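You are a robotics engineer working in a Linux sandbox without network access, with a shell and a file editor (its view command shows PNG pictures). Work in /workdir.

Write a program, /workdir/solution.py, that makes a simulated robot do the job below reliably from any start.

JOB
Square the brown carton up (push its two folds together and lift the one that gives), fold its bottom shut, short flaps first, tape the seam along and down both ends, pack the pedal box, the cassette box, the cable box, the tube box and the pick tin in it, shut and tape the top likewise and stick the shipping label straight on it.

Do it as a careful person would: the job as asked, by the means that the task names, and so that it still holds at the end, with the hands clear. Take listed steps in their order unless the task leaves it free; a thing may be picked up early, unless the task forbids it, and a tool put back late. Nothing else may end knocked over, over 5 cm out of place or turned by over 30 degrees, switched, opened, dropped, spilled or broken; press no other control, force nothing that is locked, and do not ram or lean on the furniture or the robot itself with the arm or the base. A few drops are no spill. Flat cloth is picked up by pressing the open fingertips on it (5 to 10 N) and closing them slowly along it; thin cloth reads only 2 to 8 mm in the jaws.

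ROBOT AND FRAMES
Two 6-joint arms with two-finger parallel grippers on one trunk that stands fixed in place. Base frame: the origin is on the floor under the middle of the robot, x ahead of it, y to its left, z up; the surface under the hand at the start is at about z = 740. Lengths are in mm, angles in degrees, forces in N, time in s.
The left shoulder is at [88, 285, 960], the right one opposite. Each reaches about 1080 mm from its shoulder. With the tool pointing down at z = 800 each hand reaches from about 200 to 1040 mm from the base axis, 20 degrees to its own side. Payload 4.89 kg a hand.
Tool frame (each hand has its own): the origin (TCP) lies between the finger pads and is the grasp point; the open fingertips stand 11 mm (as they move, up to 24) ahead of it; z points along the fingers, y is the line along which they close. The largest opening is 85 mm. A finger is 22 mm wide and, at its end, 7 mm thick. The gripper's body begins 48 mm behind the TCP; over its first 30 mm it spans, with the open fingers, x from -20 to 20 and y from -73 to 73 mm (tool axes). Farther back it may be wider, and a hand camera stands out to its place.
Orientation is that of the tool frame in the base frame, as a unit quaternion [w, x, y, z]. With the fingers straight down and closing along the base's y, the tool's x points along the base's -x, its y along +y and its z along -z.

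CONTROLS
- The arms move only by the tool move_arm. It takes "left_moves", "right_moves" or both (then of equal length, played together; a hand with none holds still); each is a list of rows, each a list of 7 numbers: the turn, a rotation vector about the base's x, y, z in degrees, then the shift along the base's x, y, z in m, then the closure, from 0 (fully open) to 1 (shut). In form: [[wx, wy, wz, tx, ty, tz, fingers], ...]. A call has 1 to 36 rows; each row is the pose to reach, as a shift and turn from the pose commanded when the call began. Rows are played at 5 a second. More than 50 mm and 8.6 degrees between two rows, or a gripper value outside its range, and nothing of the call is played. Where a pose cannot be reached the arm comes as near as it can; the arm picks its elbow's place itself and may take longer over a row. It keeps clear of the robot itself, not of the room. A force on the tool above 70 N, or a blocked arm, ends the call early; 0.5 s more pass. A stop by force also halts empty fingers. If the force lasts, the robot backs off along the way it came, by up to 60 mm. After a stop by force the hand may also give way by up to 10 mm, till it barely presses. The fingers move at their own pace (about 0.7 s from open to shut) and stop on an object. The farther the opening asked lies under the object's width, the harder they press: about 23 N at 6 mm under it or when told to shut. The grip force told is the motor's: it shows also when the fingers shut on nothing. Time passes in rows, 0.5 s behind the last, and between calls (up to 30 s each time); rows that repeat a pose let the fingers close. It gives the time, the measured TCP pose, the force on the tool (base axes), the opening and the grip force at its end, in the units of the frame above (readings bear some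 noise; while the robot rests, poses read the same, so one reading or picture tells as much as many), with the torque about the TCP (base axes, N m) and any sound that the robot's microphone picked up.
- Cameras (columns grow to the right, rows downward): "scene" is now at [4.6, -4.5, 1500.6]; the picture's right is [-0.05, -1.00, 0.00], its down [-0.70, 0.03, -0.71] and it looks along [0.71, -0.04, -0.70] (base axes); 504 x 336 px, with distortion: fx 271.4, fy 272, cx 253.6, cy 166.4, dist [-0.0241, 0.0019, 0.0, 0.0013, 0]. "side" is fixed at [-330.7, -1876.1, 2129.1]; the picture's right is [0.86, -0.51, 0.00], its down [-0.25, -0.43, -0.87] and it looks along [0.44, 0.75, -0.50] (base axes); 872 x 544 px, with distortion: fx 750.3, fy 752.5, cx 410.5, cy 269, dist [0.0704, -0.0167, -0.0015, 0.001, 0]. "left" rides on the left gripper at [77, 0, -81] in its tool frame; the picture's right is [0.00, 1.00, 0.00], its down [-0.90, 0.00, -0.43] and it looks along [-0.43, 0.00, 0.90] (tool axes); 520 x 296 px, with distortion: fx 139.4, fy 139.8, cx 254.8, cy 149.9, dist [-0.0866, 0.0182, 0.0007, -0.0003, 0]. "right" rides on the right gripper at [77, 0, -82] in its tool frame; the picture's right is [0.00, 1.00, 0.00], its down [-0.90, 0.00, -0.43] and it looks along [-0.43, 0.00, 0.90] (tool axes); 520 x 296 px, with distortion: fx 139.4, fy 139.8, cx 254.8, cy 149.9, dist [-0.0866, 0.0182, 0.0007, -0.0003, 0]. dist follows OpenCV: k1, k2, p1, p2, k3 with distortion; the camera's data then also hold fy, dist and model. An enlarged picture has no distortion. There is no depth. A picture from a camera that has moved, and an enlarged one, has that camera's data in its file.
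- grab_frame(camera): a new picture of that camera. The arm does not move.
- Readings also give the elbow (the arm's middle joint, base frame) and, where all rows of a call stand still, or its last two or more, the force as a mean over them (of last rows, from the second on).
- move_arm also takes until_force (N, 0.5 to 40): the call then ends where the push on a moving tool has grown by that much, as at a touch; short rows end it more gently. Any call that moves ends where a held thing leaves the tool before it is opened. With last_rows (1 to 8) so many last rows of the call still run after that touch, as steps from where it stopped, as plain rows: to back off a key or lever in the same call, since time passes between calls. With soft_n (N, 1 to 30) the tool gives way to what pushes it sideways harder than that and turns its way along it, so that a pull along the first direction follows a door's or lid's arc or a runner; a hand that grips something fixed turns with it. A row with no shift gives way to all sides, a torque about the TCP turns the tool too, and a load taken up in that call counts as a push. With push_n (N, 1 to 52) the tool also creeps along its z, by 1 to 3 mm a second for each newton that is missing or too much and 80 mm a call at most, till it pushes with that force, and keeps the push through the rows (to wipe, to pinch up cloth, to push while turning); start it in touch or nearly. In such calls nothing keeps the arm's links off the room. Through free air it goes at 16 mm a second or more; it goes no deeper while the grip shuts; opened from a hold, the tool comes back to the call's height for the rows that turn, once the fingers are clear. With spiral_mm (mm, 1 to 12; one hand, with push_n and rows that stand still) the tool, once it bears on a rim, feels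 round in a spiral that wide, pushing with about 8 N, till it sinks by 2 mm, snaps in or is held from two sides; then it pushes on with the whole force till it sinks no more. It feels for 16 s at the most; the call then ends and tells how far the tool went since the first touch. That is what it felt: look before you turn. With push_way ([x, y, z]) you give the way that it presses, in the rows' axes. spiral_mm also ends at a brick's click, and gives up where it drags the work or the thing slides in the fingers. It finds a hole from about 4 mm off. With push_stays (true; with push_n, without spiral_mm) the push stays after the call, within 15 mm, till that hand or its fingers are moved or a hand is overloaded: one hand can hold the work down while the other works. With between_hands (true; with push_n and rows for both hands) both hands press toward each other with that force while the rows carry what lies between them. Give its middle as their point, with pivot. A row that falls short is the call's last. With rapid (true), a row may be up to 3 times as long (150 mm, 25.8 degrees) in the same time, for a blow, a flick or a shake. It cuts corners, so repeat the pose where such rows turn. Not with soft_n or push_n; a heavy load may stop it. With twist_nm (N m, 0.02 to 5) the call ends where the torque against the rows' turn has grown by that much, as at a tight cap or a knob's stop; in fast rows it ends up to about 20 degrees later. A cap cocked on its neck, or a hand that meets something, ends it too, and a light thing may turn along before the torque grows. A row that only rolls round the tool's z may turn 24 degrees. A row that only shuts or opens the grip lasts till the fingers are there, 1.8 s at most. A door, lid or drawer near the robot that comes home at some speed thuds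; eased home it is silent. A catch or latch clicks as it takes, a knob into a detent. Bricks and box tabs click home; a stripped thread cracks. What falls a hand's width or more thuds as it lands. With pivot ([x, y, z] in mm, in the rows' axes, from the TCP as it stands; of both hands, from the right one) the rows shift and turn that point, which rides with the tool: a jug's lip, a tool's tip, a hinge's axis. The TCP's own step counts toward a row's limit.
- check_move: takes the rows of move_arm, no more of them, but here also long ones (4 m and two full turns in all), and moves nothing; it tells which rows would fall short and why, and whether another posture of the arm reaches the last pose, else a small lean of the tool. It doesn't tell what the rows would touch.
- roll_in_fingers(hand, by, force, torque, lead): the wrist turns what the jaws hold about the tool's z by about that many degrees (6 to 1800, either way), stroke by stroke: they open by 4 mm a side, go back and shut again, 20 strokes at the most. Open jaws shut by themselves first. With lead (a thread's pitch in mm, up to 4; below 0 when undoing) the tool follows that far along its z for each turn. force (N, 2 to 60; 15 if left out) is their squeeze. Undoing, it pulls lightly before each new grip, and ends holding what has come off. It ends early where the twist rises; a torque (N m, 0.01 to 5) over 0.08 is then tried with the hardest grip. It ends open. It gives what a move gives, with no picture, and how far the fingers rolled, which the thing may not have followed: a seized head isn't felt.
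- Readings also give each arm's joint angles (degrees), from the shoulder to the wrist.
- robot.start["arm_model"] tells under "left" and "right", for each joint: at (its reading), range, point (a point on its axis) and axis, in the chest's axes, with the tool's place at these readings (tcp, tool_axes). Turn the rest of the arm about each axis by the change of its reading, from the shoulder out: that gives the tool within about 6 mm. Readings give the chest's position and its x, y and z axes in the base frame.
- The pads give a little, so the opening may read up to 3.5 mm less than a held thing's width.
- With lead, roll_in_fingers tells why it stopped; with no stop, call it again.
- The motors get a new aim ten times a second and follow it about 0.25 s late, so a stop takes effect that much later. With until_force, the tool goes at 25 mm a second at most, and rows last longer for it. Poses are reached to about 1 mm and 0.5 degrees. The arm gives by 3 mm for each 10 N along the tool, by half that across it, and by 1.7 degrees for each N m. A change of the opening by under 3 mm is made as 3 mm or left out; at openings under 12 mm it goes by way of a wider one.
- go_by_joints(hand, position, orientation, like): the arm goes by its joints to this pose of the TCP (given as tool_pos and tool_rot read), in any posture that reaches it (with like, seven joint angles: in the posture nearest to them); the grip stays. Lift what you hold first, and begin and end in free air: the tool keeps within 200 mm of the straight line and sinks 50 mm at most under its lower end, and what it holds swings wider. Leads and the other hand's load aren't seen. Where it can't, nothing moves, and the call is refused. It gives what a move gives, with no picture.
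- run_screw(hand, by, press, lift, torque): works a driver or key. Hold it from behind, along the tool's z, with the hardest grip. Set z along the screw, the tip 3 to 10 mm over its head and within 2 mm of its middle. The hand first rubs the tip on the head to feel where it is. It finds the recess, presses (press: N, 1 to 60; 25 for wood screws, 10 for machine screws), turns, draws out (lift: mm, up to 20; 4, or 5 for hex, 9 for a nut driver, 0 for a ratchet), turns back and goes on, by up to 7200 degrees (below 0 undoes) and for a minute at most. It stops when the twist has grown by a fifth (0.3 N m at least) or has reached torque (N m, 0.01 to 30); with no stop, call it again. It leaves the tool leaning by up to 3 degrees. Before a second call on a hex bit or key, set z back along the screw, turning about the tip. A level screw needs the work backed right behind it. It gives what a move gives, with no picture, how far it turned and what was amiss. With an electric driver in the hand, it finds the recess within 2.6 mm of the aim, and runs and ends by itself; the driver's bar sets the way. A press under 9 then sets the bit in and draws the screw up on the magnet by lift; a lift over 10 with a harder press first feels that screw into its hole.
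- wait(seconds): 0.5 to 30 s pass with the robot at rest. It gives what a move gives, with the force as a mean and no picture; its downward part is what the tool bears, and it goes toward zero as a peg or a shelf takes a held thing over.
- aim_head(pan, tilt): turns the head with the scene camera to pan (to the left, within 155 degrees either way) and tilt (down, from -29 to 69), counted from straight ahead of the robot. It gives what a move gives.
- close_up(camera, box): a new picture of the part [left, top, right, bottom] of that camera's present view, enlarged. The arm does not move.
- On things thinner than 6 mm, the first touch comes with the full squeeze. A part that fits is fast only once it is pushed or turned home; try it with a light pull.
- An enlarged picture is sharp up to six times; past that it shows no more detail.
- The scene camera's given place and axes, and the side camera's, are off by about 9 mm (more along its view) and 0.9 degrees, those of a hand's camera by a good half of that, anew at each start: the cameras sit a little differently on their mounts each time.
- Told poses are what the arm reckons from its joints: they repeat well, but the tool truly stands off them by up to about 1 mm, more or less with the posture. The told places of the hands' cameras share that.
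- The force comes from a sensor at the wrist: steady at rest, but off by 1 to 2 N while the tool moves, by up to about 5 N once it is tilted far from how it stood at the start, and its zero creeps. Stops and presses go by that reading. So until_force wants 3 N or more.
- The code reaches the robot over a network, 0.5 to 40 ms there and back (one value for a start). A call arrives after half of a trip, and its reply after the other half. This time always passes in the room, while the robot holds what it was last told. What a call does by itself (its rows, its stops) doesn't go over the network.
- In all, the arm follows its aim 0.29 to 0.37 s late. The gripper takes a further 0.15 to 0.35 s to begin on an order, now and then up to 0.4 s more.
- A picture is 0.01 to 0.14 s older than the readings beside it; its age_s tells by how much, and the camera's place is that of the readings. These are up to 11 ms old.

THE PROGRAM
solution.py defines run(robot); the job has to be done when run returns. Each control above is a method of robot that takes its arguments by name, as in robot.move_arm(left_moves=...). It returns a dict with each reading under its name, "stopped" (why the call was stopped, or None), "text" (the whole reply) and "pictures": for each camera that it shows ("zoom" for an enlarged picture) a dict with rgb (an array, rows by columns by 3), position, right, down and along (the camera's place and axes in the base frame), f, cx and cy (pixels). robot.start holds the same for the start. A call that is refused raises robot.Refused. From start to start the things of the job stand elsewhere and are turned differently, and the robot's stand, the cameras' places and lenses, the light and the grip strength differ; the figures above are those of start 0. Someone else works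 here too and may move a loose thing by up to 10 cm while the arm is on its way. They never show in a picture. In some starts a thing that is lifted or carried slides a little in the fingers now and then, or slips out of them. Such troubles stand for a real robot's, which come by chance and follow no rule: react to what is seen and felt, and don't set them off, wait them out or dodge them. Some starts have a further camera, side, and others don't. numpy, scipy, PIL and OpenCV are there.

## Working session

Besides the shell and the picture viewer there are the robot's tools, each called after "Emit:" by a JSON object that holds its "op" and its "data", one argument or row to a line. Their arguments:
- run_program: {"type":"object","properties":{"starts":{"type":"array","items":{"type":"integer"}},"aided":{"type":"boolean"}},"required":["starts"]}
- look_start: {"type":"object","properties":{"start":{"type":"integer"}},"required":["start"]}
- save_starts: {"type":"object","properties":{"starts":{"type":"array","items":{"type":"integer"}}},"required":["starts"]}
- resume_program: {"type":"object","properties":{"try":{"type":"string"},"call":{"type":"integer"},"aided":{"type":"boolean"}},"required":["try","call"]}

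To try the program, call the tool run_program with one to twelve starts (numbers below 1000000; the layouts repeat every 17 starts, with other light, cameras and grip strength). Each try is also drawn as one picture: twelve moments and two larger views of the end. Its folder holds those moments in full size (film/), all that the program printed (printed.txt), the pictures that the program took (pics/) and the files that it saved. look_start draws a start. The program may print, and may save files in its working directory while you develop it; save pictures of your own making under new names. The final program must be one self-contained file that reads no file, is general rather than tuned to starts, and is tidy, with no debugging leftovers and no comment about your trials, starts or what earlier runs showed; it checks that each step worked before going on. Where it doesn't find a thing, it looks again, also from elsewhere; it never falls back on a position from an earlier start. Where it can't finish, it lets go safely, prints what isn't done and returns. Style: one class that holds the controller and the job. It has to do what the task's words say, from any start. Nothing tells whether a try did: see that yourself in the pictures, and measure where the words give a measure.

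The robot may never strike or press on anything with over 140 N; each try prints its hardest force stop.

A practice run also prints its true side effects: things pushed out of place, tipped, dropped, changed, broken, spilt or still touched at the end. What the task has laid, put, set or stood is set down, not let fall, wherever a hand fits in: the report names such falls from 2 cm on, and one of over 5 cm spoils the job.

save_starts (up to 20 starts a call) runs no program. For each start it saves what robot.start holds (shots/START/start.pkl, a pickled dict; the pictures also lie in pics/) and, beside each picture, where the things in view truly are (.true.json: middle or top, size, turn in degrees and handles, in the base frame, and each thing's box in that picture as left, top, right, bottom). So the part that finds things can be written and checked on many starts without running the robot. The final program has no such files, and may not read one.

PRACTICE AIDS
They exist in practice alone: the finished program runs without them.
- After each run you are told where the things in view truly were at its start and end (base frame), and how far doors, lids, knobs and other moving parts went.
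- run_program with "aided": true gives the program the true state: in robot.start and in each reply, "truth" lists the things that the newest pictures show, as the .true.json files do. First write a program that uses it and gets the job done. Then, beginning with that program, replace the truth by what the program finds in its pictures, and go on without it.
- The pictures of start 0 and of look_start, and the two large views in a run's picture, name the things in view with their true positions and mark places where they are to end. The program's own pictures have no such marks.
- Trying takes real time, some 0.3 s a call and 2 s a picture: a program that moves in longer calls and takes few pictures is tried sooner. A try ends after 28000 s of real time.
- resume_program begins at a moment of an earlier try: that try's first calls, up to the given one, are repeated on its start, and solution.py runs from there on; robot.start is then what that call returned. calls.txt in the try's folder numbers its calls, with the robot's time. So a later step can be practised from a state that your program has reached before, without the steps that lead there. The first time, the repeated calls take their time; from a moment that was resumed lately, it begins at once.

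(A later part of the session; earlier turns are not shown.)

```bash
cd /workdir && cat src/2_robot.py
```

```text
class CartonPacker:
    """The controller of both arms, and the job. Whatever goes wrong is raised as a RuntimeError."""

    def __init__(self, robot):
        self.robot, self.state, self.heard = robot, robot.start, ""
        self.table = 740.0
        self.aim = {hand: self.pose(hand) for hand in SIDE}
        self.loads, self.hold = {}, None
        self.lenses, self.gains = {}, {}
        self.mounts = {camera: np.zeros(6) for camera in (SCENE, LEFT, RIGHT)}
        self.boxes = {}  # the items as seen from above, in the carton's frame
        self.places, self.work_spot, self.gun_home, self.first_hub = {}, None, None, None
        self.level, self.height = 0.0, 0.0  # of the standing carton: its walls' middle and their top
        self.sights = {item.name: Sight(lambda view, _, item=item: spot_item(without_tools(view, self.places), item),
                                        300, 0.72, LEFT, 450) for item in ITEMS}
        self.sights.update({
            LABEL: Sight(lambda view, _: spot_block(view, "white", LABEL_SIZE, LABEL_LEVEL), 340, 0.75, RIGHT, -450),
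            GUN: Sight(lambda view, _: spot_gun(view, self.places.get(GUN)), 560, 0.6, RIGHT, -300),
            FLAT: Sight(spot_flat_carton, 620, 0.4, RIGHT, 0),
            CARTON: Sight(self.spot_carton, 560, 0.5, RIGHT, 0)})

    # -------------------------------------------------------------------------------------- motion

    def call(self, control, **arguments):
        try:
            reply = getattr(self.robot, control)(**arguments)
        except self.robot.Refused as refusal:
            raise RuntimeError(f"{control} was refused: {refusal}") from refusal
        if "left_tool_pos" in reply:
            self.state = reply
        self.heard += " ".join(row for row in reply["text"].splitlines() if "heard" in row)
        return reply

    def pose(self, hand):
        w, x, y, z = self.state[hand + "_tool_rot"]
        return Pose(vec(*self.state[hand + "_tool_pos"]) - Z * self.table,
                    Rotation.from_quat([x, y, z, w]).as_matrix(), self.state[hand + "_grip_width"])

    def force(self, hand):
        return vec(*self.state[hand + "_wrist_force"])

    def settle(self, *hands):
        """Count the next moves from where the hands are."""
        for hand in hands:
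            self.aim[hand] = self.pose(hand)._replace(opening=self.aim[hand].opening)

    def rows(self, hand, poses):
        p, R, _ = self.aim[hand]
        return [[*rotvec(pose.R @ R.T).tolist(), *((pose.p - p) / 1000).tolist(),
                 float(np.clip(1 - pose.opening / OPEN, 0, 1))] for pose in poses]

    def move(self, left=(), right=(), frame=None, step=45.0, turn=8.0, **guard):
        """Take the hands through their way points, pair by pair. False if a guarded move met something."""
        ways = {hand: [placed(frame, pose) for pose in way] for hand, way in ((LEFT, left), (RIGHT, right)) if way}
        paths = {hand: [self.aim[hand]] for hand in ways}
        for index in range(max(map(len, ways.values()))):
            legs = {hand: (paths[hand][-1], completed(way[min(index, len(way) - 1)], paths[hand][-1]))
                    for hand, way in ways.items()}
            count = int(np.ceil(max(max(distance(*leg) / step, angle_between(*leg) / turn, 1)
                                    for leg in legs.values()) - 1e-6))
            for hand, leg in legs.items():
                paths[hand] += [between(*leg, (row + 1) / count) for row in range(count)]
        for first in range(1, max(map(len, paths.values())), 36):
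            stopped = self.send({hand: path[first:first + 36] for hand, path in paths.items()}, guard)
            if stopped and "left the tool" in stopped:
                hand = LEFT if "left hand" in stopped else RIGHT
                if hand in self.loads:
                    raise RuntimeError(f"the {self.loads.pop(hand).name} slipped out of the fingers")
                # Fingers that only rested on something have come off it.
                row = first + int(re.search(r"row (\d+)", stopped)[1]) - 1
                return self.move(**{hand: path[row:] for hand, path in paths.items()}, step=step, turn=turn, **guard)
            if stopped and guard:
                return False
            if stopped:
                raise RuntimeError(stopped)
        return True

    def send(self, paths, guard):
        """One call of move_arm; gives why it was stopped, if it was."""
        rows = {hand + "_moves": self.rows(hand, path) for hand, path in paths.items()}
        stopped = self.call("move_arm", **rows, **guard)["stopped"]
        self.aim.update({hand: path[-1] for hand, path in paths.items()})
        if stopped:
            # A stop also relaxes a resting hand that presses on something.
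            resting = {hand: self.aim[hand] for hand in SIDE.keys() - paths}
            self.settle(LEFT, RIGHT)
            for hand, aim in resting.items():
                if distance(self.aim[hand], aim) > 3:
                    self.call("move_arm", **{hand + "_moves": self.rows(hand, [aim])})
                    self.aim[hand] = aim
        if any(distance(self.pose(hand), self.aim[hand]) > 15 or angle_between(self.pose(hand), self.aim[hand]) > 6
               for hand in paths):
            self.settle(*paths)
            raise RuntimeError("a pose is out of reach")
        return stopped

    def go(self, hand, *way, **options):
        return self.move(**{hand: way}, **options)

    def off(self, hand, shift):
        """The hand's present aim, shifted."""
        return shifted(self.aim[hand], shift)

    def grip(self, opening, *hands):
        self.move(**{hand: [Pose(opening=opening)] * 4 for hand in hands})

    def let_go(self, hand, opening):
        self.loads.pop(hand, None)
        self.grip(opening, hand)

    def bear(self, hand, direction, force, unloaded, stiffness, travel):
        """Shift the hand along a direction until it pushes with about that force; gives the shift."""
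        shift = 0.0
        for _ in range(4):
            missing = force - (unloaded - self.force(hand)) @ direction
            change = np.clip(shift + missing / stiffness, -travel, travel) - shift
            if abs(missing) < 0.15 * force or abs(change) < 0.3:
                break
            self.go(hand, self.off(hand, direction * change), Pose())
            shift += change
        return shift

    def park(self, *hands):
        """Up, as far as the arms reach, and out of the scene camera's way."""
        with suppress(RuntimeError):
            self.move(**{hand: [self.off(hand, Z * np.clip(TRAVEL - 40 - self.aim[hand].p[2], 0, 80))]
                         for hand in hands})
        ways = {}
        for hand in hands:
            (p, R, _), roll = self.aim[hand], self.state[hand + "_joint angles"][-1]
            unwinding = [Pose(R=R @ rot(Z, -roll / 2))] if abs(roll) > 130 else []
            ways[hand] = [Pose(reachable(hand, p, max(p[2], TRAVEL - 40), R)), *unwinding,
                          Pose(vec(600, 560 * SIDE[hand], TRAVEL + 30), down()), Pose()]
        self.move(**ways)
        self.settle(*hands)

    def put_back(self, hand):
        """Set what the hand carries down where it was taken from."""
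        rest = self.loads[hand].rest
        self.go(hand, self.off(hand, Z * np.clip(TRAVEL + 100 - self.aim[hand].p[2], 0, 130)),
                Pose(reachable(hand, rest.p, TRAVEL + 30)), Pose(rest.p + Z * 200, rest.R))
        if self.go(hand, Pose(rest.p + Z * 40), step=20, until_force=12):
            self.go(hand, Pose(rest.p - Z * 15), step=5, until_force=4)
        self.let_go(hand, rest.opening)
        self.go(hand, self.off(hand, Z * 100))

    def release(self, *hands):
        """Set down whatever these hands hold, and take them clear."""
        if self.hold:
            apart, self.hold = rot(Z, self.hold.yaw) @ Y, None
            self.move(**{hand: [self.off(hand, -Z * 35)] for hand in SIDE}, step=8, until_force=6)
            self.move(**{hand: [self.off(hand, apart * 30 * SIDE[hand])] for hand in SIDE}, step=6)
        for hand in hands:
            if hand in self.loads:
                with suppress(RuntimeError):
                    self.put_back(hand)
            else:
                self.grip(min(OPEN, self.pose(hand).opening + 16), hand)
        self.park(*hands)

    def attempt(self, step, *arguments, tries=3, hands=(LEFT, RIGHT)):
        """Do a step; if it fails, take the hands clear and do it again."""
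        for _ in range(tries - 1):
            try:
                return step(*arguments)
            except RuntimeError as trouble:
                print(f"Trying again: {trouble}.")
                self.release(*hands)
        return step(*arguments)

    # ------------------------------------------------------------------------------------- looking

    def view_of(self, picture):
        return View(picture["rgb"].astype(np.float32), vec(*picture["position"]) - Z * self.table,
                    np.column_stack([picture[axis] for axis in ("right", "down", "along")]),
                    picture["f"], vec(picture["cx"], picture["cy"]))

    def look(self, camera, point, span):
        """A close-up about so wide around a point, in balanced colours."""
        if camera != SCENE or camera not in self.lenses:
            self.lenses[camera] = self.view_of(self.call("grab_frame", camera=camera)["pictures"][camera])
        whole = remounted(self.lenses[camera], self.mounts[camera])
        size = vec(*whole.rgb.shape[1::-1])
        half = size / 2 * min(1.0, whole.f * span / max(1.0, (point - whole.origin) @ whole.axes[:, 2]) / size[0])
        middle = np.clip(project(whole, point), half, size - half)
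        box = [round(edge) for edge in (*(middle - half), *(middle + half))]
        view = self.view_of(self.call("close_up", camera=camera, box=box)["pictures"]["zoom"])
        wood = view.rgb[coloured(view.rgb, "wood")]
        if camera not in self.gains and len(wood) > 5000:
            self.gains[camera] = (WOOD / np.median(wood, 0)).astype(np.float32)
        return remounted(view._replace(rgb=view.rgb * self.gains.get(camera, 1)), self.mounts[camera])

    def glance(self, name, camera=SCENE, point=None, width=0):
        """One look for a thing, by default where it was last; its place or None."""
        spot, span, least_fit, _, _ = self.sights[name]
        point = self.places[name].p if point is None else point
        found = spot(self.look(camera, point, max(width, span)), point)
        if found and width > span:
            found = spot(self.look(camera, found.place.p, span), found.place.p)
        return found.place if found and found.fit > least_fit else None

    def find(self, name):
        """Look for a thing where it was last, then all over the table, then with a hand's camera."""
        _, _, _, hand, first = self.sights[name]
        last = [self.places[name].p] if name in self.places else []
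        points = last + search_areas(first)
        looks = [(SCENE, point, 0) for point in last] + [(SCENE, point, 700) for point in points]
        for camera, point, width in looks + [(hand, point, 700) for point in points[:4]]:
            if camera == hand:
                self.park(hand)
                self.go(hand, Pose(reachable(hand, point, TRAVEL + 30), opening=OPEN), Pose())
            place = self.glance(name, camera, point, width)
            if place:
                self.places[name] = place
                return place
        raise RuntimeError(f"the {name} is nowhere to be seen")

    def recheck(self, name):
        """A look past the hands; gives the thing's known place, unless it is seen to have moved."""
        seen = self.glance(name)
        if seen and not same_place(seen, self.places[name]):
            self.places[name] = seen
        return self.places[name]

    def approach(self, name, hover, *hands):
        """Bring hands near a thing that has just been found, anew if it is moved meanwhile; gives its place."""
        for _ in range(4):
            place = self.places[name]
            hover(place)
            seen = self.glance(name)
            if seen and same_place(seen, place):
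                return place
            self.park(*hands)
            if same_place(self.find(name), place):
                hover(self.places[name])
                return self.places[name]
        raise RuntimeError(f"the {name} does not stay in its place")

    def spot_carton(self, view, point):
        """The erected carton, as high as it stands now."""
        near = Place(vec(*point[:2], self.height / 2), self.places[CARTON].yaw)
        size = (2 * HALF_WIDTH, 2 * HALF_LENGTH, self.height)
        found = spot_box(view, near, size, 24, 6)
        if found.fit < 0.75:
            elsewhere = spot_box(view, near, size, 114, 30)
            found = elsewhere if elsewhere.fit > found.fit + 0.1 else found
        return found._replace(place=Place(vec(*found.place.p[:2], 0), found.place.yaw))

    def survey(self):
        """Get the cameras and the table's height right."""
        self.park(LEFT, RIGHT)
        self.call("aim_head", pan=0, tilt=46)
        self.look(SCENE, MIDDLE, 900)
        self.find(GUN)
        self.calibrate()
        if abs(self.feel_table()) > 3:
            self.calibrate()

    def feel_table(self):
        """Correct the table's height by a light touch beside the flat carton; gives the correction."""
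        carton, (room, _, edge) = self.find(FLAT), self.map_table()
        spots = at(carton, outline(FLAT_HALF_WIDTH + 40, FLAT_HALF_LENGTH + 40, 10))
        stretch = np.min([np.linalg.norm(spots - shoulder, axis=1) for shoulder in SHOULDER.values()], 0)
        spots = spots[(spots[:, 0] > edge + 30) & (stretch < 860)]
        spot = spots[np.argmax(np.minimum(room(spots), 90) - np.linalg.norm(spots - MIDDLE, axis=1) / 3)]
        hand = LEFT if spot[1] > 0 else RIGHT
        self.go(hand, tips_at(reachable(hand, spot, 200), down()), tips_at(spot + Z * 60, down()), Pose())
        unloaded = self.force(hand)
        if self.go(hand, tips_at(spot - Z * 40, down()), step=10, until_force=4):
            raise RuntimeError("the table was not felt")
        self.bear(hand, -Z, 5, unloaded, 1.5, 8)
        correction = self.pose(hand).p[2] - tip_reach(SHUT)
        self.park(hand)
        self.table += correction
        self.settle(LEFT, RIGHT)
        self.lenses.clear()
        return correction

    def map_table(self):
        """How far points are from all things but the carton, and from the tall ones; the table's front edge."""
        gun, label = self.find(GUN), self.find(LABEL)
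        discs = [(at(gun, (x, 0, 0)), 14) for x in range(-55, 80, 15)]
        discs += [(at(gun, GUN_HUB), 55), (at(gun, GUN_ROLLER), 20), (label.p, 85)]
        view = self.look(SCENE, MIDDLE, 1100)
        tall = np.any([coloured(view.rgb, colour) for colour in COLOURS], 0)
        return (room_around(view, tall | coloured(view.rgb, "white"), discs), room_around(view, tall, discs),
                front_edge(view))

    def landmarks(self):
        """Printed level patches for each hand's camera, as the scene camera sees them."""
        label = self.find(LABEL)
        return {LEFT: [(shifted(self.find(item.name), Z * item.size[2] / 2), vec(*item.size[:2]) / 2 - 3)
                       for item in ITEMS],
                RIGHT: [(Place(at(label, (x, 0, 0)), label.yaw), vec(30, 40)) for x in (-35, 35)]}

    def calibrate(self):
        """Find how the cameras sit on their mounts, by comparing their views of the same print."""
        self.mounts = {camera: np.zeros(6) for camera in self.mounts}
        marks, spans = self.landmarks(), {LEFT: 400, RIGHT: 300}
        middles = {hand: np.mean([patch.p for patch, _ in marks[hand]], 0) for hand in SIDE}
        anchors = {hand: self.look(SCENE, middles[hand], spans[hand]) for hand in SIDE}
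        views = {hand: [] for hand in SIDE}
        for yaw, height, aside in ((-90, 220, 60), (0, 170, 0), (90, 120, -30)):
            self.move(**{hand: [Pose(reachable(hand, middle - down(yaw) @ vec(50, aside, 0), middle[2] + height),
                                     down(yaw), OPEN), Pose()] for hand, middle in middles.items()})
            for hand in SIDE:
                views[hand].append(self.look(hand, middles[hand], spans[hand] * (height + 100) / 280))
        self.park(LEFT, RIGHT)
        again = self.landmarks()
        if any(distance(old[0], new[0]) > 6 for hand in SIDE for old, new in zip(marks[hand], again[hand])):
            raise RuntimeError("something was moved while the cameras were compared")
        mounts = mount_errors(marks, anchors, views)
        if not mounts:
            raise RuntimeError("the cameras do not agree")
        self.mounts = mounts
```

```bash
cd /workdir && sed -n 340,512p src/1_head.py
```

```text
    """Where a held item stands lowest and firmly with room for the hand: the item's box and the hand's pose.

    Near an end wall the hand leans away from it, and the item comes down on its inner edge.
    """
    (length, width, height), obstacles, options = grasp.size, packed + carton_walls(), []
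    cells = grid(HALF_WIDTH, HALF_LENGTH, 3).reshape(-1, 3)
    columns = cells + Z * np.arange(0, 120, 2.0)[:, None, None]
    heights = np.max([np.full(len(cells), INNER_FLOOR),
                      *(np.max(columns[..., 2] * (gap_to(box, columns) < 1), 0) for box in packed)], 0)
    for x, y in product((6, 12), range(-90, 91, 3)):
        offsets = cells[:, :2] - (x, y)
        under = np.all(np.abs(offsets) < (length / 2 + 3, width / 2 + 3), 1)
        on = heights[under].max()
        bearing = offsets[under & (heights > on - 6)]
        footing = min(*bearing.max(0), *-bearing.min(0))
        for lean in np.sign(y) * vec(0, 8, 17):
            R, edge = rot(X, lean) @ down(), np.sign(lean) * width / 2
            tips = vec(x, y - edge, on) + R @ vec(grasp.shift, edge, grasp.depth - height)
            pose = tips_at(tips, R, width + 8)
            cost = (3 * cramped(hand_gap(pose, obstacles), 5) + cramped(footing, 14) + cramped(HEADROOM - 4, on + height)
                    + cramped(HALF_LENGTH - 12, abs(y) + width / 2) + on / 4 - abs(y + 1) / 8 + x / 10 + abs(lean) / 16)
            options.append((cost, Box(vec(x, y, on + height / 2), np.eye(3), grasp.size), pose))
    return min(options, key=lambda option: option[0])[1:]


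def raised(pose, height):
    """A pose drawn back along the fingers, to a height."""
    return Pose(pose.p + pose.R[:, 2] * (height - pose.p[2]) / pose.R[2, 2], pose.R)


# ---------------------------------------------------------------------------------------- pictures

def remounted(view, error):
    """The view from a camera that sits off its told place by a shift and a turn."""
    return view._replace(origin=view.origin + view.axes @ error[:3], axes=view.axes @ turned(error[3:]))


def seen_from(frame, view):
    """The view in a thing's own frame."""
    back = rot(Z, -frame.yaw)
    return view._replace(origin=back @ (view.origin - frame.p), axes=back @ view.axes)


def project(view, points):
    local = (np.asarray(points, float) - view.origin) @ view.axes
    return view.centre + view.f * local[..., :2] / np.maximum(local[..., 2:], 1.0)


def on_level(view, pixels, level):
    """Where the rays of some pixels meet a height."""
    flat = (np.asarray(pixels, float) - view.centre) / view.f
    rays = np.concatenate([flat, np.ones_like(flat[..., :1])], -1) @ view.axes.T
    return view.origin + rays * (level - view.origin[2]) / rays[..., 2:]


def sample(view, image, points):
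    """The values of an image that belongs to the view, at a list or a grid of points."""
    pixels = project(view, points).astype(np.float32)
    values = cv2.remap(image, pixels[None] if pixels.ndim == 2 else pixels, None, cv2.INTER_LINEAR)
    return values[0] if pixels.ndim == 2 else values


def grid(half_x, half_y, spacing):
    """Level points with an odd number of rows (along x) and columns (along y)."""
    x, y = (np.arange(-round(half / spacing), round(half / spacing) + 1) * spacing for half in (half_x, half_y))
    return np.stack(np.broadcast_arrays(x[:, None], y, 0.0), -1)


def blur(image, sigma):
    return cv2.GaussianBlur(image, (0, 0), sigma)


def morph(mask, operation, size):
    kernel = cv2.getStructuringElement(cv2.MORPH_ELLIPSE, (size, size))
    return cv2.morphologyEx(mask.astype(np.uint8), operation, kernel) > 0


def grooves(grey):
    """How much darker thin lines are than what lies beside them."""
    return cv2.morphologyEx(blur(np.log(grey + 8), 0.6), cv2.MORPH_BLACKHAT, np.ones((9, 9)))


def hsv(rgb):
    return np.moveaxis(cv2.cvtColor(blur(rgb, 0.7), cv2.COLOR_RGB2HSV), -1, 0)


def coloured(rgb, colour):
    hue, saturation, value = hsv(rgb)
    if colour == "white":
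        return (saturation < 0.26) & (value > 100)
    if colour == "wood":
        return (hue > 18) & (hue < 43) & (saturation > 0.26) & (saturation < 0.68) & (value > 45)
    return (value > 28) & np.any([((hue - low) % 360 < high - low) & (saturation > least)
                                  for low, high, least in COLOURS[colour]], 0)


def lit(rgb, colour):
    hue, saturation, value = hsv(rgb)
    low, high, least = LIT_COLOURS[colour]
    hue = hue + 33 - np.median(np.append(hue[coloured(rgb, "wood")], 33))
    return ((hue - low) % 360 < high - low) & (saturation * value > least) & (value > 75)


def blobs(mask, count):
    """The largest patches of a mask that lie wholly in the picture, with the print on them filled in."""
    mask = morph(morph(mask, cv2.MORPH_OPEN, 2), cv2.MORPH_CLOSE, 5)
    contours = cv2.findContours(mask.astype(np.uint8), cv2.RETR_EXTERNAL, cv2.CHAIN_APPROX_SIMPLE)[0]
    whole = [contour for contour in contours if np.all((contour > 1) & (contour < vec(*mask.shape[::-1]) - 2))]
    largest = sorted(whole, key=cv2.contourArea, reverse=True)[:count]
    return [cv2.drawContours(np.zeros(mask.shape, np.uint8), [contour], 0, 1, -1) > 0
            for contour in largest if cv2.contourArea(contour) > 60]


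def silhouette(view, solids):
    canvas = np.zeros(view.rgb.shape[:2], np.uint8)
    for corners in solids:
        pixels = np.clip(project(view, corners) * 16, -3e4, 3e4).astype(np.int32)
        cv2.fillConvexPoly(canvas, cv2.convexHull(pixels), 1, cv2.LINE_8, 4)
    return canvas > 0


def fit_solids(view, mask, hidden, solids, starts):
    """The place at which convex solids cover a mask best, and the share that they have in common."""
    seen, level = ~hidden | mask, starts[0].p[2]

    def overlap(state):
        place = Place(vec(state[0], state[1], level), state[2])
        shape = silhouette(view, [at(place, solid) for solid in solids])
        return np.count_nonzero(shape & mask) / np.count_nonzero(shape & seen | mask)

    rough = [climb(overlap, (*start.p[:2], start.yaw), (8, 8, 10), 0) for start in starts]
    state, fit = climb(overlap, max(rough, key=lambda result: result[1])[0], (4, 4, 4))
    return Found(Place(vec(state[0], state[1], level), state[2]), fit)


def middle_of(view, mask, level):
    return on_level(view, np.argwhere(mask).mean(0)[::-1], level)


def spot_block(view, colour, size, floor):
    """The block of this colour and size that stands on the floor."""
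    hidden = hsv(view.rgb)[2] < 28
    if colour != "white":
        for other in COLOURS.keys() - {colour}:
            hidden |= morph(coloured(view.rgb, other), cv2.MORPH_CLOSE, 7)
    found = []
    for mask in blobs(coloured(view.rgb, colour), 5):
        middle = middle_of(view, mask, floor + size[2] / 2)
        starts = [Place(middle, yaw) for yaw in (-60, -15, 30, 75)]
        if 0.4 < mask.sum() / (1 + silhouette(view, [middle + block(size)]).sum()) < 2:
            place, fit = fit_solids(view, mask, hidden, [block(size)], starts)
            found.append(Found(Place(place.p, wrap(place.yaw, 180)), fit))
    return max(found, key=lambda one: one.fit, default=None)


def without_tools(view, places):
    """The view with the tape gun and the label's feeder blacked out, which have the colours of items."""
    tools = [at(places[GUN], block((310, 130, 60), (94, 17, 0))), at(places[LABEL], block((170, 125, 80), -Z * 37))]
    return view._replace(rgb=view.rgb * ~silhouette(view, tools)[..., None])


def spot_item(view, item):
    """An item that stands on the tray: by its colour, then more exactly by its edges."""
    found = spot_block(view, item.colour, item.size, TRAY_FLOOR)
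    return found and found._replace(place=spot_box(view, found.place, item.size, 6, 3).place)


def beyond_outline(view, points, pixels):
    """How far some pixels lie outside the convex outline of some points, at the points' distance."""
    hull = project(view, points)
    hull = hull[cv2.convexHull(hull.astype(np.float32), returnPoints=False)[:, 0]]
    normals = (np.roll(hull, -1, 0) - hull) @ [[0, -1], [1, 0]]
    normals /= np.linalg.norm(normals, axis=1, keepdims=True)
```

```bash
cd /workdir && sed -n 1,340p src/3_job.py
```

```text
    # --------------------------------------------------------------------------- squaring it up

    def plan_spots(self):
        """Where there is room to square the carton up and to work on it, and how crowded a place is for it."""
        room, tall_room, edge = self.map_table()
        rim = outline(FLAT_HALF_WIDTH, FLAT_HALF_LENGTH, 20)
        ends = np.array([Y, -Y])

        def squaring_cost(state):
            place = Place(vec(*state[:2], 0), state[2])
            folds = at(place, ends * FLAT_HALF_LENGTH)
            walls = at(place, ends * HALF_LENGTH + vec(-30, 0, 0))
            return (10 * cramped(room(at(place, rim)), 12) + cramped(room(folds), 35) + cramped(tall_room(folds), 75)
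                    + cramped(tall_room(walls), 90) + 5 * cramped(folds[:, 0], edge + 70)
                    + 5 * cramped(state[0], edge + 95) + np.sum(((state - vec(705, 0, 0)) / vec(7, 9, 2)) ** 2))

        def working_cost(state):
            middle = vec(*state, 0)
            walls = np.vstack([at(Place(middle, yaw), ends * HALF_LENGTH) for yaw in (0, 25, WORK_YAW)])
            return (cramped(room(middle), 155) + cramped(tall_room(walls), 80) + cramped(state[0], edge + 100)
                    + np.sum(((state - vec(705, -15)) / vec(4, 3)) ** 2))

        def crowding(place):
            return 20 * cramped(room(at(place, rim)), 12) + cramped(place.p[0], edge + 100)

        squaring = min(product(range(660, 781, 10), range(-100, 101, 10), range(-20, 21, 5)),
                       key=lambda state: squaring_cost(vec(*state)))
        working = min(product(range(670, 716, 5), range(-50, 11, 5)), key=lambda state: working_cost(vec(*state)))
        return Place(vec(*squaring[:2], 0), squaring[2]), Place(vec(*working, 0), WORK_YAW), crowding

    def slide_flat_carton(self, goal, crowding):
        """Slide and turn the flat carton under two fingertips, stroke by stroke."""
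        def on_top(place, hand, height):
            point = at(Place(place.p, place.yaw - skew), (0, 105 * SIDE[hand], height))
            return touching(point, -Z, rot(X, -15 * SIDE[hand]) @ down())

        for _ in range(8):
            start = self.find(FLAT)
            if distance(start, goal) < 15 and abs(wrap(start.yaw - goal.yaw)) < 5:
                return
            stroke = sliding_route(start, goal, crowding)[:8]
            skew = (stroke[-1].yaw + start.yaw) / 2
            self.move(**{hand: [Pose(reachable(hand, on_top(start, hand, 0).p, 220), opening=SHUT),
                                on_top(start, hand, 45), Pose()] for hand in SIDE})
            if same_place(self.recheck(FLAT), start):
                unloaded = {hand: self.force(hand) for hand in SIDE}
                self.move(**{hand: [on_top(start, hand, 10), Pose()] for hand in SIDE}, step=12)
                heights = {hand: 10 - self.bear(hand, -Z, 7, unloaded[hand], 2.5, 6) for hand in SIDE}
                self.move(**{hand: [on_top(place, hand, heights[hand]) for place in stroke] for hand in SIDE}, step=15)
                self.places[FLAT] = stroke[-1]
            self.park(LEFT, RIGHT)
        raise RuntimeError("the flat carton does not slide into place")

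    def push_folds(self, flat, firmness):
        """Push the folds together until the right one rises, and follow it up."""
        self.move(frame=flat, step=20, **{hand: [on_fold(hand, FLAT_HALF_LENGTH + 10, 8)] for hand in SIDE})
        self.move([on_fold(LEFT, FLAT_HALF_LENGTH + gap, 4) for gap in (10, -2)],
                  [on_fold(RIGHT, FLAT_HALF_LENGTH + gap, 7) for gap in (10, -2)], flat, step=4)
        left, right = [], []
        for angle, squeeze in ((8, 4 + firmness), (16, 8 + firmness), (26, 4), (35, 2), (45, 1.5), (55, 1), (65, 0),
                               (75, 0), (90, 0)):
            y, lean = FLAT_HALF_LENGTH - 74 * (1 - cos(angle)) - squeeze, np.interp(angle, (45, 85), (15, 40))
            left.append(on_fold(LEFT, y, 4 + 14 * (sin(lean) - sin(15)), lean))
            right.append(on_fold(RIGHT, y, 2 + 148 * sin(angle), np.interp(angle, (35, 90), (15, 60))))
        self.move(left, right, flat, step=10)

    def take_by_end_walls(self, flat):
        """Change to a hold on both end walls without letting the carton fold up again."""
        self.hold = Hold(*flat.p[:2], flat.yaw, LYING, -60, 115)
        outward = rot(Z, flat.yaw) @ Y
        self.go(LEFT, self.off(LEFT, outward * 15 + Z * 40), step=20)
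        self.go(LEFT, shifted(on_end_wall(LEFT, LYING, -60, 136), Z * 10)._replace(opening=SHUT),
                on_end_wall(LEFT, LYING, -60, 124), on_end_wall(LEFT, LYING, -60, 115), frame=flat, step=20)
        middle, high = vec(0, -116, LYING), Z * 60
        first, upright = on_fold(RIGHT, 0, 0, 60), on_end_wall(RIGHT, LYING, 0, 0)
        corner = rot(Y, -60) @ X * 42
        way = [touching(middle + high, Y, between(first, upright, share).R) for share in np.linspace(0, 1, 13)]
        way += [touching(middle + high + (corner - high) * share, Y, rot(Y, -60 * share) @ upright.R)
                for share in np.linspace(0, 1, 9)[1:]]
        way += [touching(middle + corner * (1 - share), Y, rot(Y, -60) @ upright.R, OPEN * share)
                for share in np.linspace(0, 1, 7)[1:]]
        self.go(RIGHT, *way, frame=flat, step=8, turn=8.5)
        self.carry(gap=110)

    def open_carton(self, firmness):
        """From the flat carton to a square one that lies on its side between the hands."""
        goal, self.work_spot, crowding = self.plan_spots()
        self.slide_flat_carton(goal, crowding)
        flat = self.approach(FLAT, lambda place: self.move(frame=place, **{
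            hand: [on_fold(hand, FLAT_HALF_LENGTH + 10, z) for z in (150, 60, 60)] for hand in SIDE}), LEFT, RIGHT)
        if distance(flat, goal) > 25:
            raise RuntimeError("the flat carton has been moved")
        self.push_folds(flat, next(firmness))
        self.take_by_end_walls(flat)
        lying = shifted(flat, Z * LYING)
        size = (2 * FLAT_HALF_WIDTH, 2 * HALF_LENGTH, 2 * HALF_WIDTH)
        found = spot_box(self.look(SCENE, lying.p, 560), lying, size, 12, 3)
        self.note("square", found.place.p - lying.p, found.place.yaw - flat.yaw, found.fit, self.squeeze())
        if found.fit < 0.35 or self.squeeze() < 2:
            self.carry(gap=170, step=8)
            raise RuntimeError("the carton did not open")

    def overfold(self, angle):
        """Shear the held carton past square, so that its creases spring back to square."""
        shears = np.linspace(0, angle, 9)
        shifts = [rot(Z, self.hold.yaw) @ vec(sin(shear), cos(shear) - 1, 0) * 110
                  for shear in (*shears[1:], *shears[-2::-1])]
        self.move(step=12, **{hand: [self.off(hand, shift * SIDE[hand]) for shift in shifts] for hand in SIDE})

    def square_up(self):
        """From the flat carton to a square one that stands bottom up."""
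        self.attempt(self.open_carton, iter((0, 2, 3, 1)), tries=4)
        self.tip_over(157)
        self.overfold(52)
        self.set_down(BOTTOM_UP)
        self.level, self.height = BOTTOM_UP, BOTTOM_UP + HINGE + 2
        self.bring_to_work()

    # ------------------------------------------------------------- the carton between the hands

    def carry(self, step=20, **changes):
        """Move the hands as one pair on the carton's end walls."""
        start, self.hold = self.hold, self.hold._replace(**changes)
        turn = abs(self.hold.yaw - start.yaw) + abs(self.hold.pitch - start.pitch)
        holds = [Hold(*hold) for hold in np.linspace(start, self.hold, int(turn / 7.5) + 2)[1:]]
        self.move(**{hand: [holding(hand, hold) for hold in holds] for hand in SIDE}, step=step)

    def squeeze(self):
        """The force with which the hands press the carton between them."""
        return (self.force(LEFT) - self.force(RIGHT)) @ rot(Z, self.hold.yaw) @ Y / 2

    def flank(self, pitch):
        """Bring the hands beside the standing carton's end walls."""
        def beside(place, up):
            return Hold(*place.p[:2], place.yaw, self.level + up, pitch, 140)

        self.find(CARTON)
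        place = self.approach(CARTON, lambda seen: self.move(
            **{hand: [holding(hand, beside(seen, 130))] for hand in SIDE}), LEFT, RIGHT)
        self.hold = beside(place, 130)
        self.carry(level=self.level, step=40)

    def seize(self, pitch):
        """With the hands beside the end walls: pitch them and take hold."""
        self.carry(pitch=pitch, gap=140)
        idle = self.squeeze()
        self.carry(gap=110)
        self.note("seize", self.squeeze() - idle)
        if self.squeeze() - idle < 3:
            raise RuntimeError("the carton is not between the hands")

    def set_down(self, level):
        self.carry(level=level + 8)
        self.carry(level=level, step=4)
        self.carry(gap=120, step=6)
        self.carry(gap=140)

    def tip_over(self, level):
        """Turn the held carton by a quarter in the air, its near side upward."""
        self.carry(level=level)
        self.carry(x=self.work_spot.p[0], y=self.work_spot.p[1], yaw=0, pitch=30)

    def bring_to_work(self):
        """With the hands beside the standing carton: set it on the work spot."""
        level = self.hold.level
        self.seize(-20)
        self.carry(level=level + 6)
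        self.carry(x=self.work_spot.p[0], y=self.work_spot.p[1], yaw=self.work_spot.yaw)
        self.set_down(level)
        self.places[CARTON], self.hold = self.work_spot, None
        self.park(LEFT, RIGHT)
        self.find(CARTON)

    def on_work_spot(self, place):
        return distance(place, self.work_spot) < 24 and abs(place.yaw - self.work_spot.yaw) < 8

    def centre_carton(self):
        """Find the standing carton, and fetch it back if it has been moved off the work spot."""
        if not self.on_work_spot(self.find(CARTON)):
            self.flank(-20)
            self.bring_to_work()

    def approach_carton(self, hover, *hands):
        self.centre_carton()
        place = self.approach(CARTON, hover, *hands)
        if not self.on_work_spot(place):
            raise RuntimeError("the carton has been moved")
        return place

    def turn_upright(self):
        """Two quarter turns, from bottom up to bottom down."""
        def take_hold():
            self.flank(-60)
            self.seize(-60)

        self.attempt(take_hold)
        self.tip_over(157)
        self.set_down(LYING)
        self.seize(-60)
        self.tip_over(110)
        self.set_down(UPRIGHT + 2)
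        self.level, self.height = UPRIGHT, UPRIGHT + HINGE + 2
        self.bring_to_work()

    # ---------------------------------------------------------------------------------- the flaps

    def fold_short_flaps(self):
        """Crease both short flaps, then hold them shut: the right hand lies across one, the left presses the other."""
        hinge = self.level + HINGE

        def creasing(hand, angle, back=0.0, up=0.0):
            side, lean = SIDE[hand], 40 if hand == LEFT else np.interp(angle, (0, 60), (0, 10))
            return rolling_on_flap(vec(0, (110 + back) * side, hinge + up), Y * side, angle, 54,
                                   rot(X, -lean * side) @ down(-90 * side), 40, angle / 45)

        def across(angle, lean, up=0.0):
            point, _ = on_flap(vec(-33, -110, hinge), -Y, angle, 63)
            return tips_at(point + vec(0, -2 * cos(angle), up), rot(X, lean) @ down(), OPEN, (0, -46))

        def pressing(angle, back=0.0, up=0.0):
            return rolling_on_flap(vec(6, 110 + back, hinge + up), Y, angle, 60, rot(X, -55) @ down(-90), SHUT,
                                   angle / 30)

        def hover(place):
            self.move([Pose(vec(0, 190, hinge + 130), rot(X, -40) @ down(-90), 40)],
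                      [Pose(vec(0, -150, hinge + 120), down(90), 40)], place)

        carton = self.approach_carton(hover, LEFT, RIGHT)
        self.move(frame=carton, **{hand: [creasing(hand, 0, 22), creasing(hand, 0, 10)] for hand in SIDE})
        self.move(frame=carton, step=15, **{hand: [creasing(hand, angle) for angle in range(0, 101, 10)]
                                            for hand in SIDE})
        self.move(frame=carton, step=30, **{hand: [*(creasing(hand, angle) for angle in (80, 60, 40)),
                                                   creasing(hand, 30, 10, 25)] for hand in SIDE})
        self.note("creased", self.drift(carton))
        carton = self.recheck(CARTON)
        self.move([pressing(35, 10, 35), pressing(35)], [across(35, 0, 35), across(35, 0)], carton, step=30)
        angles = range(40, 91, 10)
        self.move([pressing(angle) for angle in (*angles, 99)],
                  [*(across(angle, min(14, 0.7 * (angle - 35))) for angle in (*angles, 94)),
                   *(across(94 + 3 * share, 14 - 14 * share) for share in (0.25, 0.5, 0.75, 1))], carton, step=15)

    def fold_long_flaps(self, splayed):
        """Fold the far long flap with the left hand, then the near one with the right, which ends on both."""
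        hinge = self.level + HINGE + CARD

        def on_far(angle, y=42.0, back=0.0):
            point, inward = on_flap(vec(74, y, hinge), X, angle, np.interp(angle, (0, 30), (68, 62)))
            return touching(point + X * back + inward * angle / 30, inward, rot(Y, 25) @ rot(X, -30) @ down(-90))

        def on_near(angle, back=0.0, up=0.0):
            point, _ = on_flap(vec(-74, -30, hinge), -X, angle, np.interp(angle, (0, 60), (65, 56)))
            return tips_at(point + vec(18 - back, 0, up), rot(X, 25) @ down(90), 36, (11, 0))

        carton = self.places[CARTON]
        along = rot(Z, carton.yaw) @ Y
        self.go(LEFT, self.off(LEFT, Z * 35 + along * 45), self.off(LEFT, Z * 40 + along * 90),
                placed(carton, on_far(0, 160, 30)))
        self.note("short flaps", self.drift(carton))
        carton = self.recheck(CARTON)
        self.go(LEFT, on_far(0, back=25), on_far(0, back=5), frame=carton)
        angles = (0, 5, 10, 15, *range(20, 91, 10))
        if not self.move([placed(carton, on_far(angle)) for angle in angles],
                         [self.off(RIGHT, -Z * np.interp(angle, (0, 40), (0, 6))) for angle in angles],
                         step=15, until_force=14):
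            raise RuntimeError("the far long flap jams")
        self.move([self.off(LEFT, -Z * 7)], [self.off(RIGHT, Z * 100), placed(carton, on_near(-splayed, 12, 50)),
                                             placed(carton, on_near(-splayed, 12))])
        if not self.go(RIGHT, *(on_near(angle) for angle in (*range(-splayed, 91, 10), 94)),
                       frame=carton, step=15, until_force=15):
            raise RuntimeError("the near long flap jams")

    def shut(self, splayed):
        """Fold the upper flaps shut, the short ones first; the left hand is left holding them."""
        self.height = self.level + HINGE + 2
        self.fold_short_flaps()
        self.fold_long_flaps(splayed)
        carton, self.height = self.places[CARTON], self.level + LID
        axes = rot(Z, carton.yaw)
        self.go(LEFT, self.off(LEFT, axes @ vec(0, 10, 25)), placed(carton, on_seam(self.height, 17)), step=20)
        unloaded = self.force(LEFT)
        self.go(LEFT, on_seam(self.height, -3), frame=carton, step=10)
        self.go(RIGHT, self.off(RIGHT, axes @ vec(0, -15, 30)), self.off(RIGHT, axes @ vec(-150, -40, 70)),
                Pose(vec(600, -420, TRAVEL), down(90)))
        self.hold_seam(unloaded)

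    def hold_seam(self, unloaded):
        """Make the left hand's touch on the long flaps a firm one, and see that they are down under it."""
        self.bear(LEFT, -Z, 15, unloaded, 2.0, 7)
        pressed, seen = self.force(LEFT)[2] - unloaded[2], self.glance(CARTON)
        self.note("held", pressed, self.pose(LEFT).p[2] - on_seam(self.height, 0).p[2], self.drift(self.places[CARTON]))
        if not seen or pressed < 9 or self.pose(LEFT).p[2] > on_seam(self.height, 5).p[2]:
            raise RuntimeError("the flaps are not shut")
        self.places[CARTON] = seen

    def splay_near_flap(self):
        """Bend the near long flap outward, out of the packing hand's way, while the far one is held."""
        def astride(hand, angle=0.0, up=0.0, opening=30.0):
            side, swing = SIDE[hand], rot(Y, SIDE[hand] * angle)
            hinge = vec(74 * side, 35 * side, UPRIGHT + HINGE + CARD)
            return Pose(hinge + swing @ vec(2 * side, 0, 69 + up), swing @ down(-90 * side), opening)

        carton = self.approach_carton(lambda seen: self.move(
            frame=seen, **{hand: [astride(hand, up=90), astride(hand, up=55)] for hand in SIDE}), LEFT, RIGHT)
        if not self.move([astride(LEFT)], [astride(RIGHT)], carton, step=20, until_force=8):
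            raise RuntimeError("the fingers do not get astride the long flaps")
        self.grip(SHUT, LEFT, RIGHT)
        self.note("pinched", self.pose(LEFT).opening, self.pose(RIGHT).opening)
        self.go(RIGHT, *(astride(RIGHT, angle, 0, SHUT) for angle in (*np.linspace(0, 75, 11), 66, 56, 47, SPLAY)),
                frame=carton)
        self.grip(30, RIGHT)
        self.go(RIGHT, astride(RIGHT, SPLAY, 65), frame=carton)
        self.grip(30, LEFT)
        self.go(LEFT, astride(LEFT, up=65), frame=carton)
        self.park(LEFT, RIGHT)

    # ------------------------------------------------------------------------------------- taping

    def approach_gun(self, hover):
        place = self.approach(GUN, hover, RIGHT)
        self.gun_home = self.gun_home or place
        return place

    def turn_gun(self, goal_of):
        """Slide the tape gun round on the table, from where it is found to the place that follows from that."""
        def upright(place, up=0.0):
            return placed(place, Pose(vec(25, 0, 2 + up), down()))

        place = self.approach_gun(lambda seen: self.go(
            RIGHT, upright(seen, 230)._replace(opening=45), upright(seen, 90), Pose()))
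        if not self.go(RIGHT, upright(place), step=20, until_force=8):
            raise RuntimeError("the fingers do not get round the tape gun's handle")
        self.grip(8, RIGHT)
        self.places[GUN] = goal_of(place)
        self.go(RIGHT, upright(self.places[GUN]), step=12, turn=4)
        self.grip(45, RIGHT)
        self.park(RIGHT)
        self.find(GUN)

    def take_gun(self):
```

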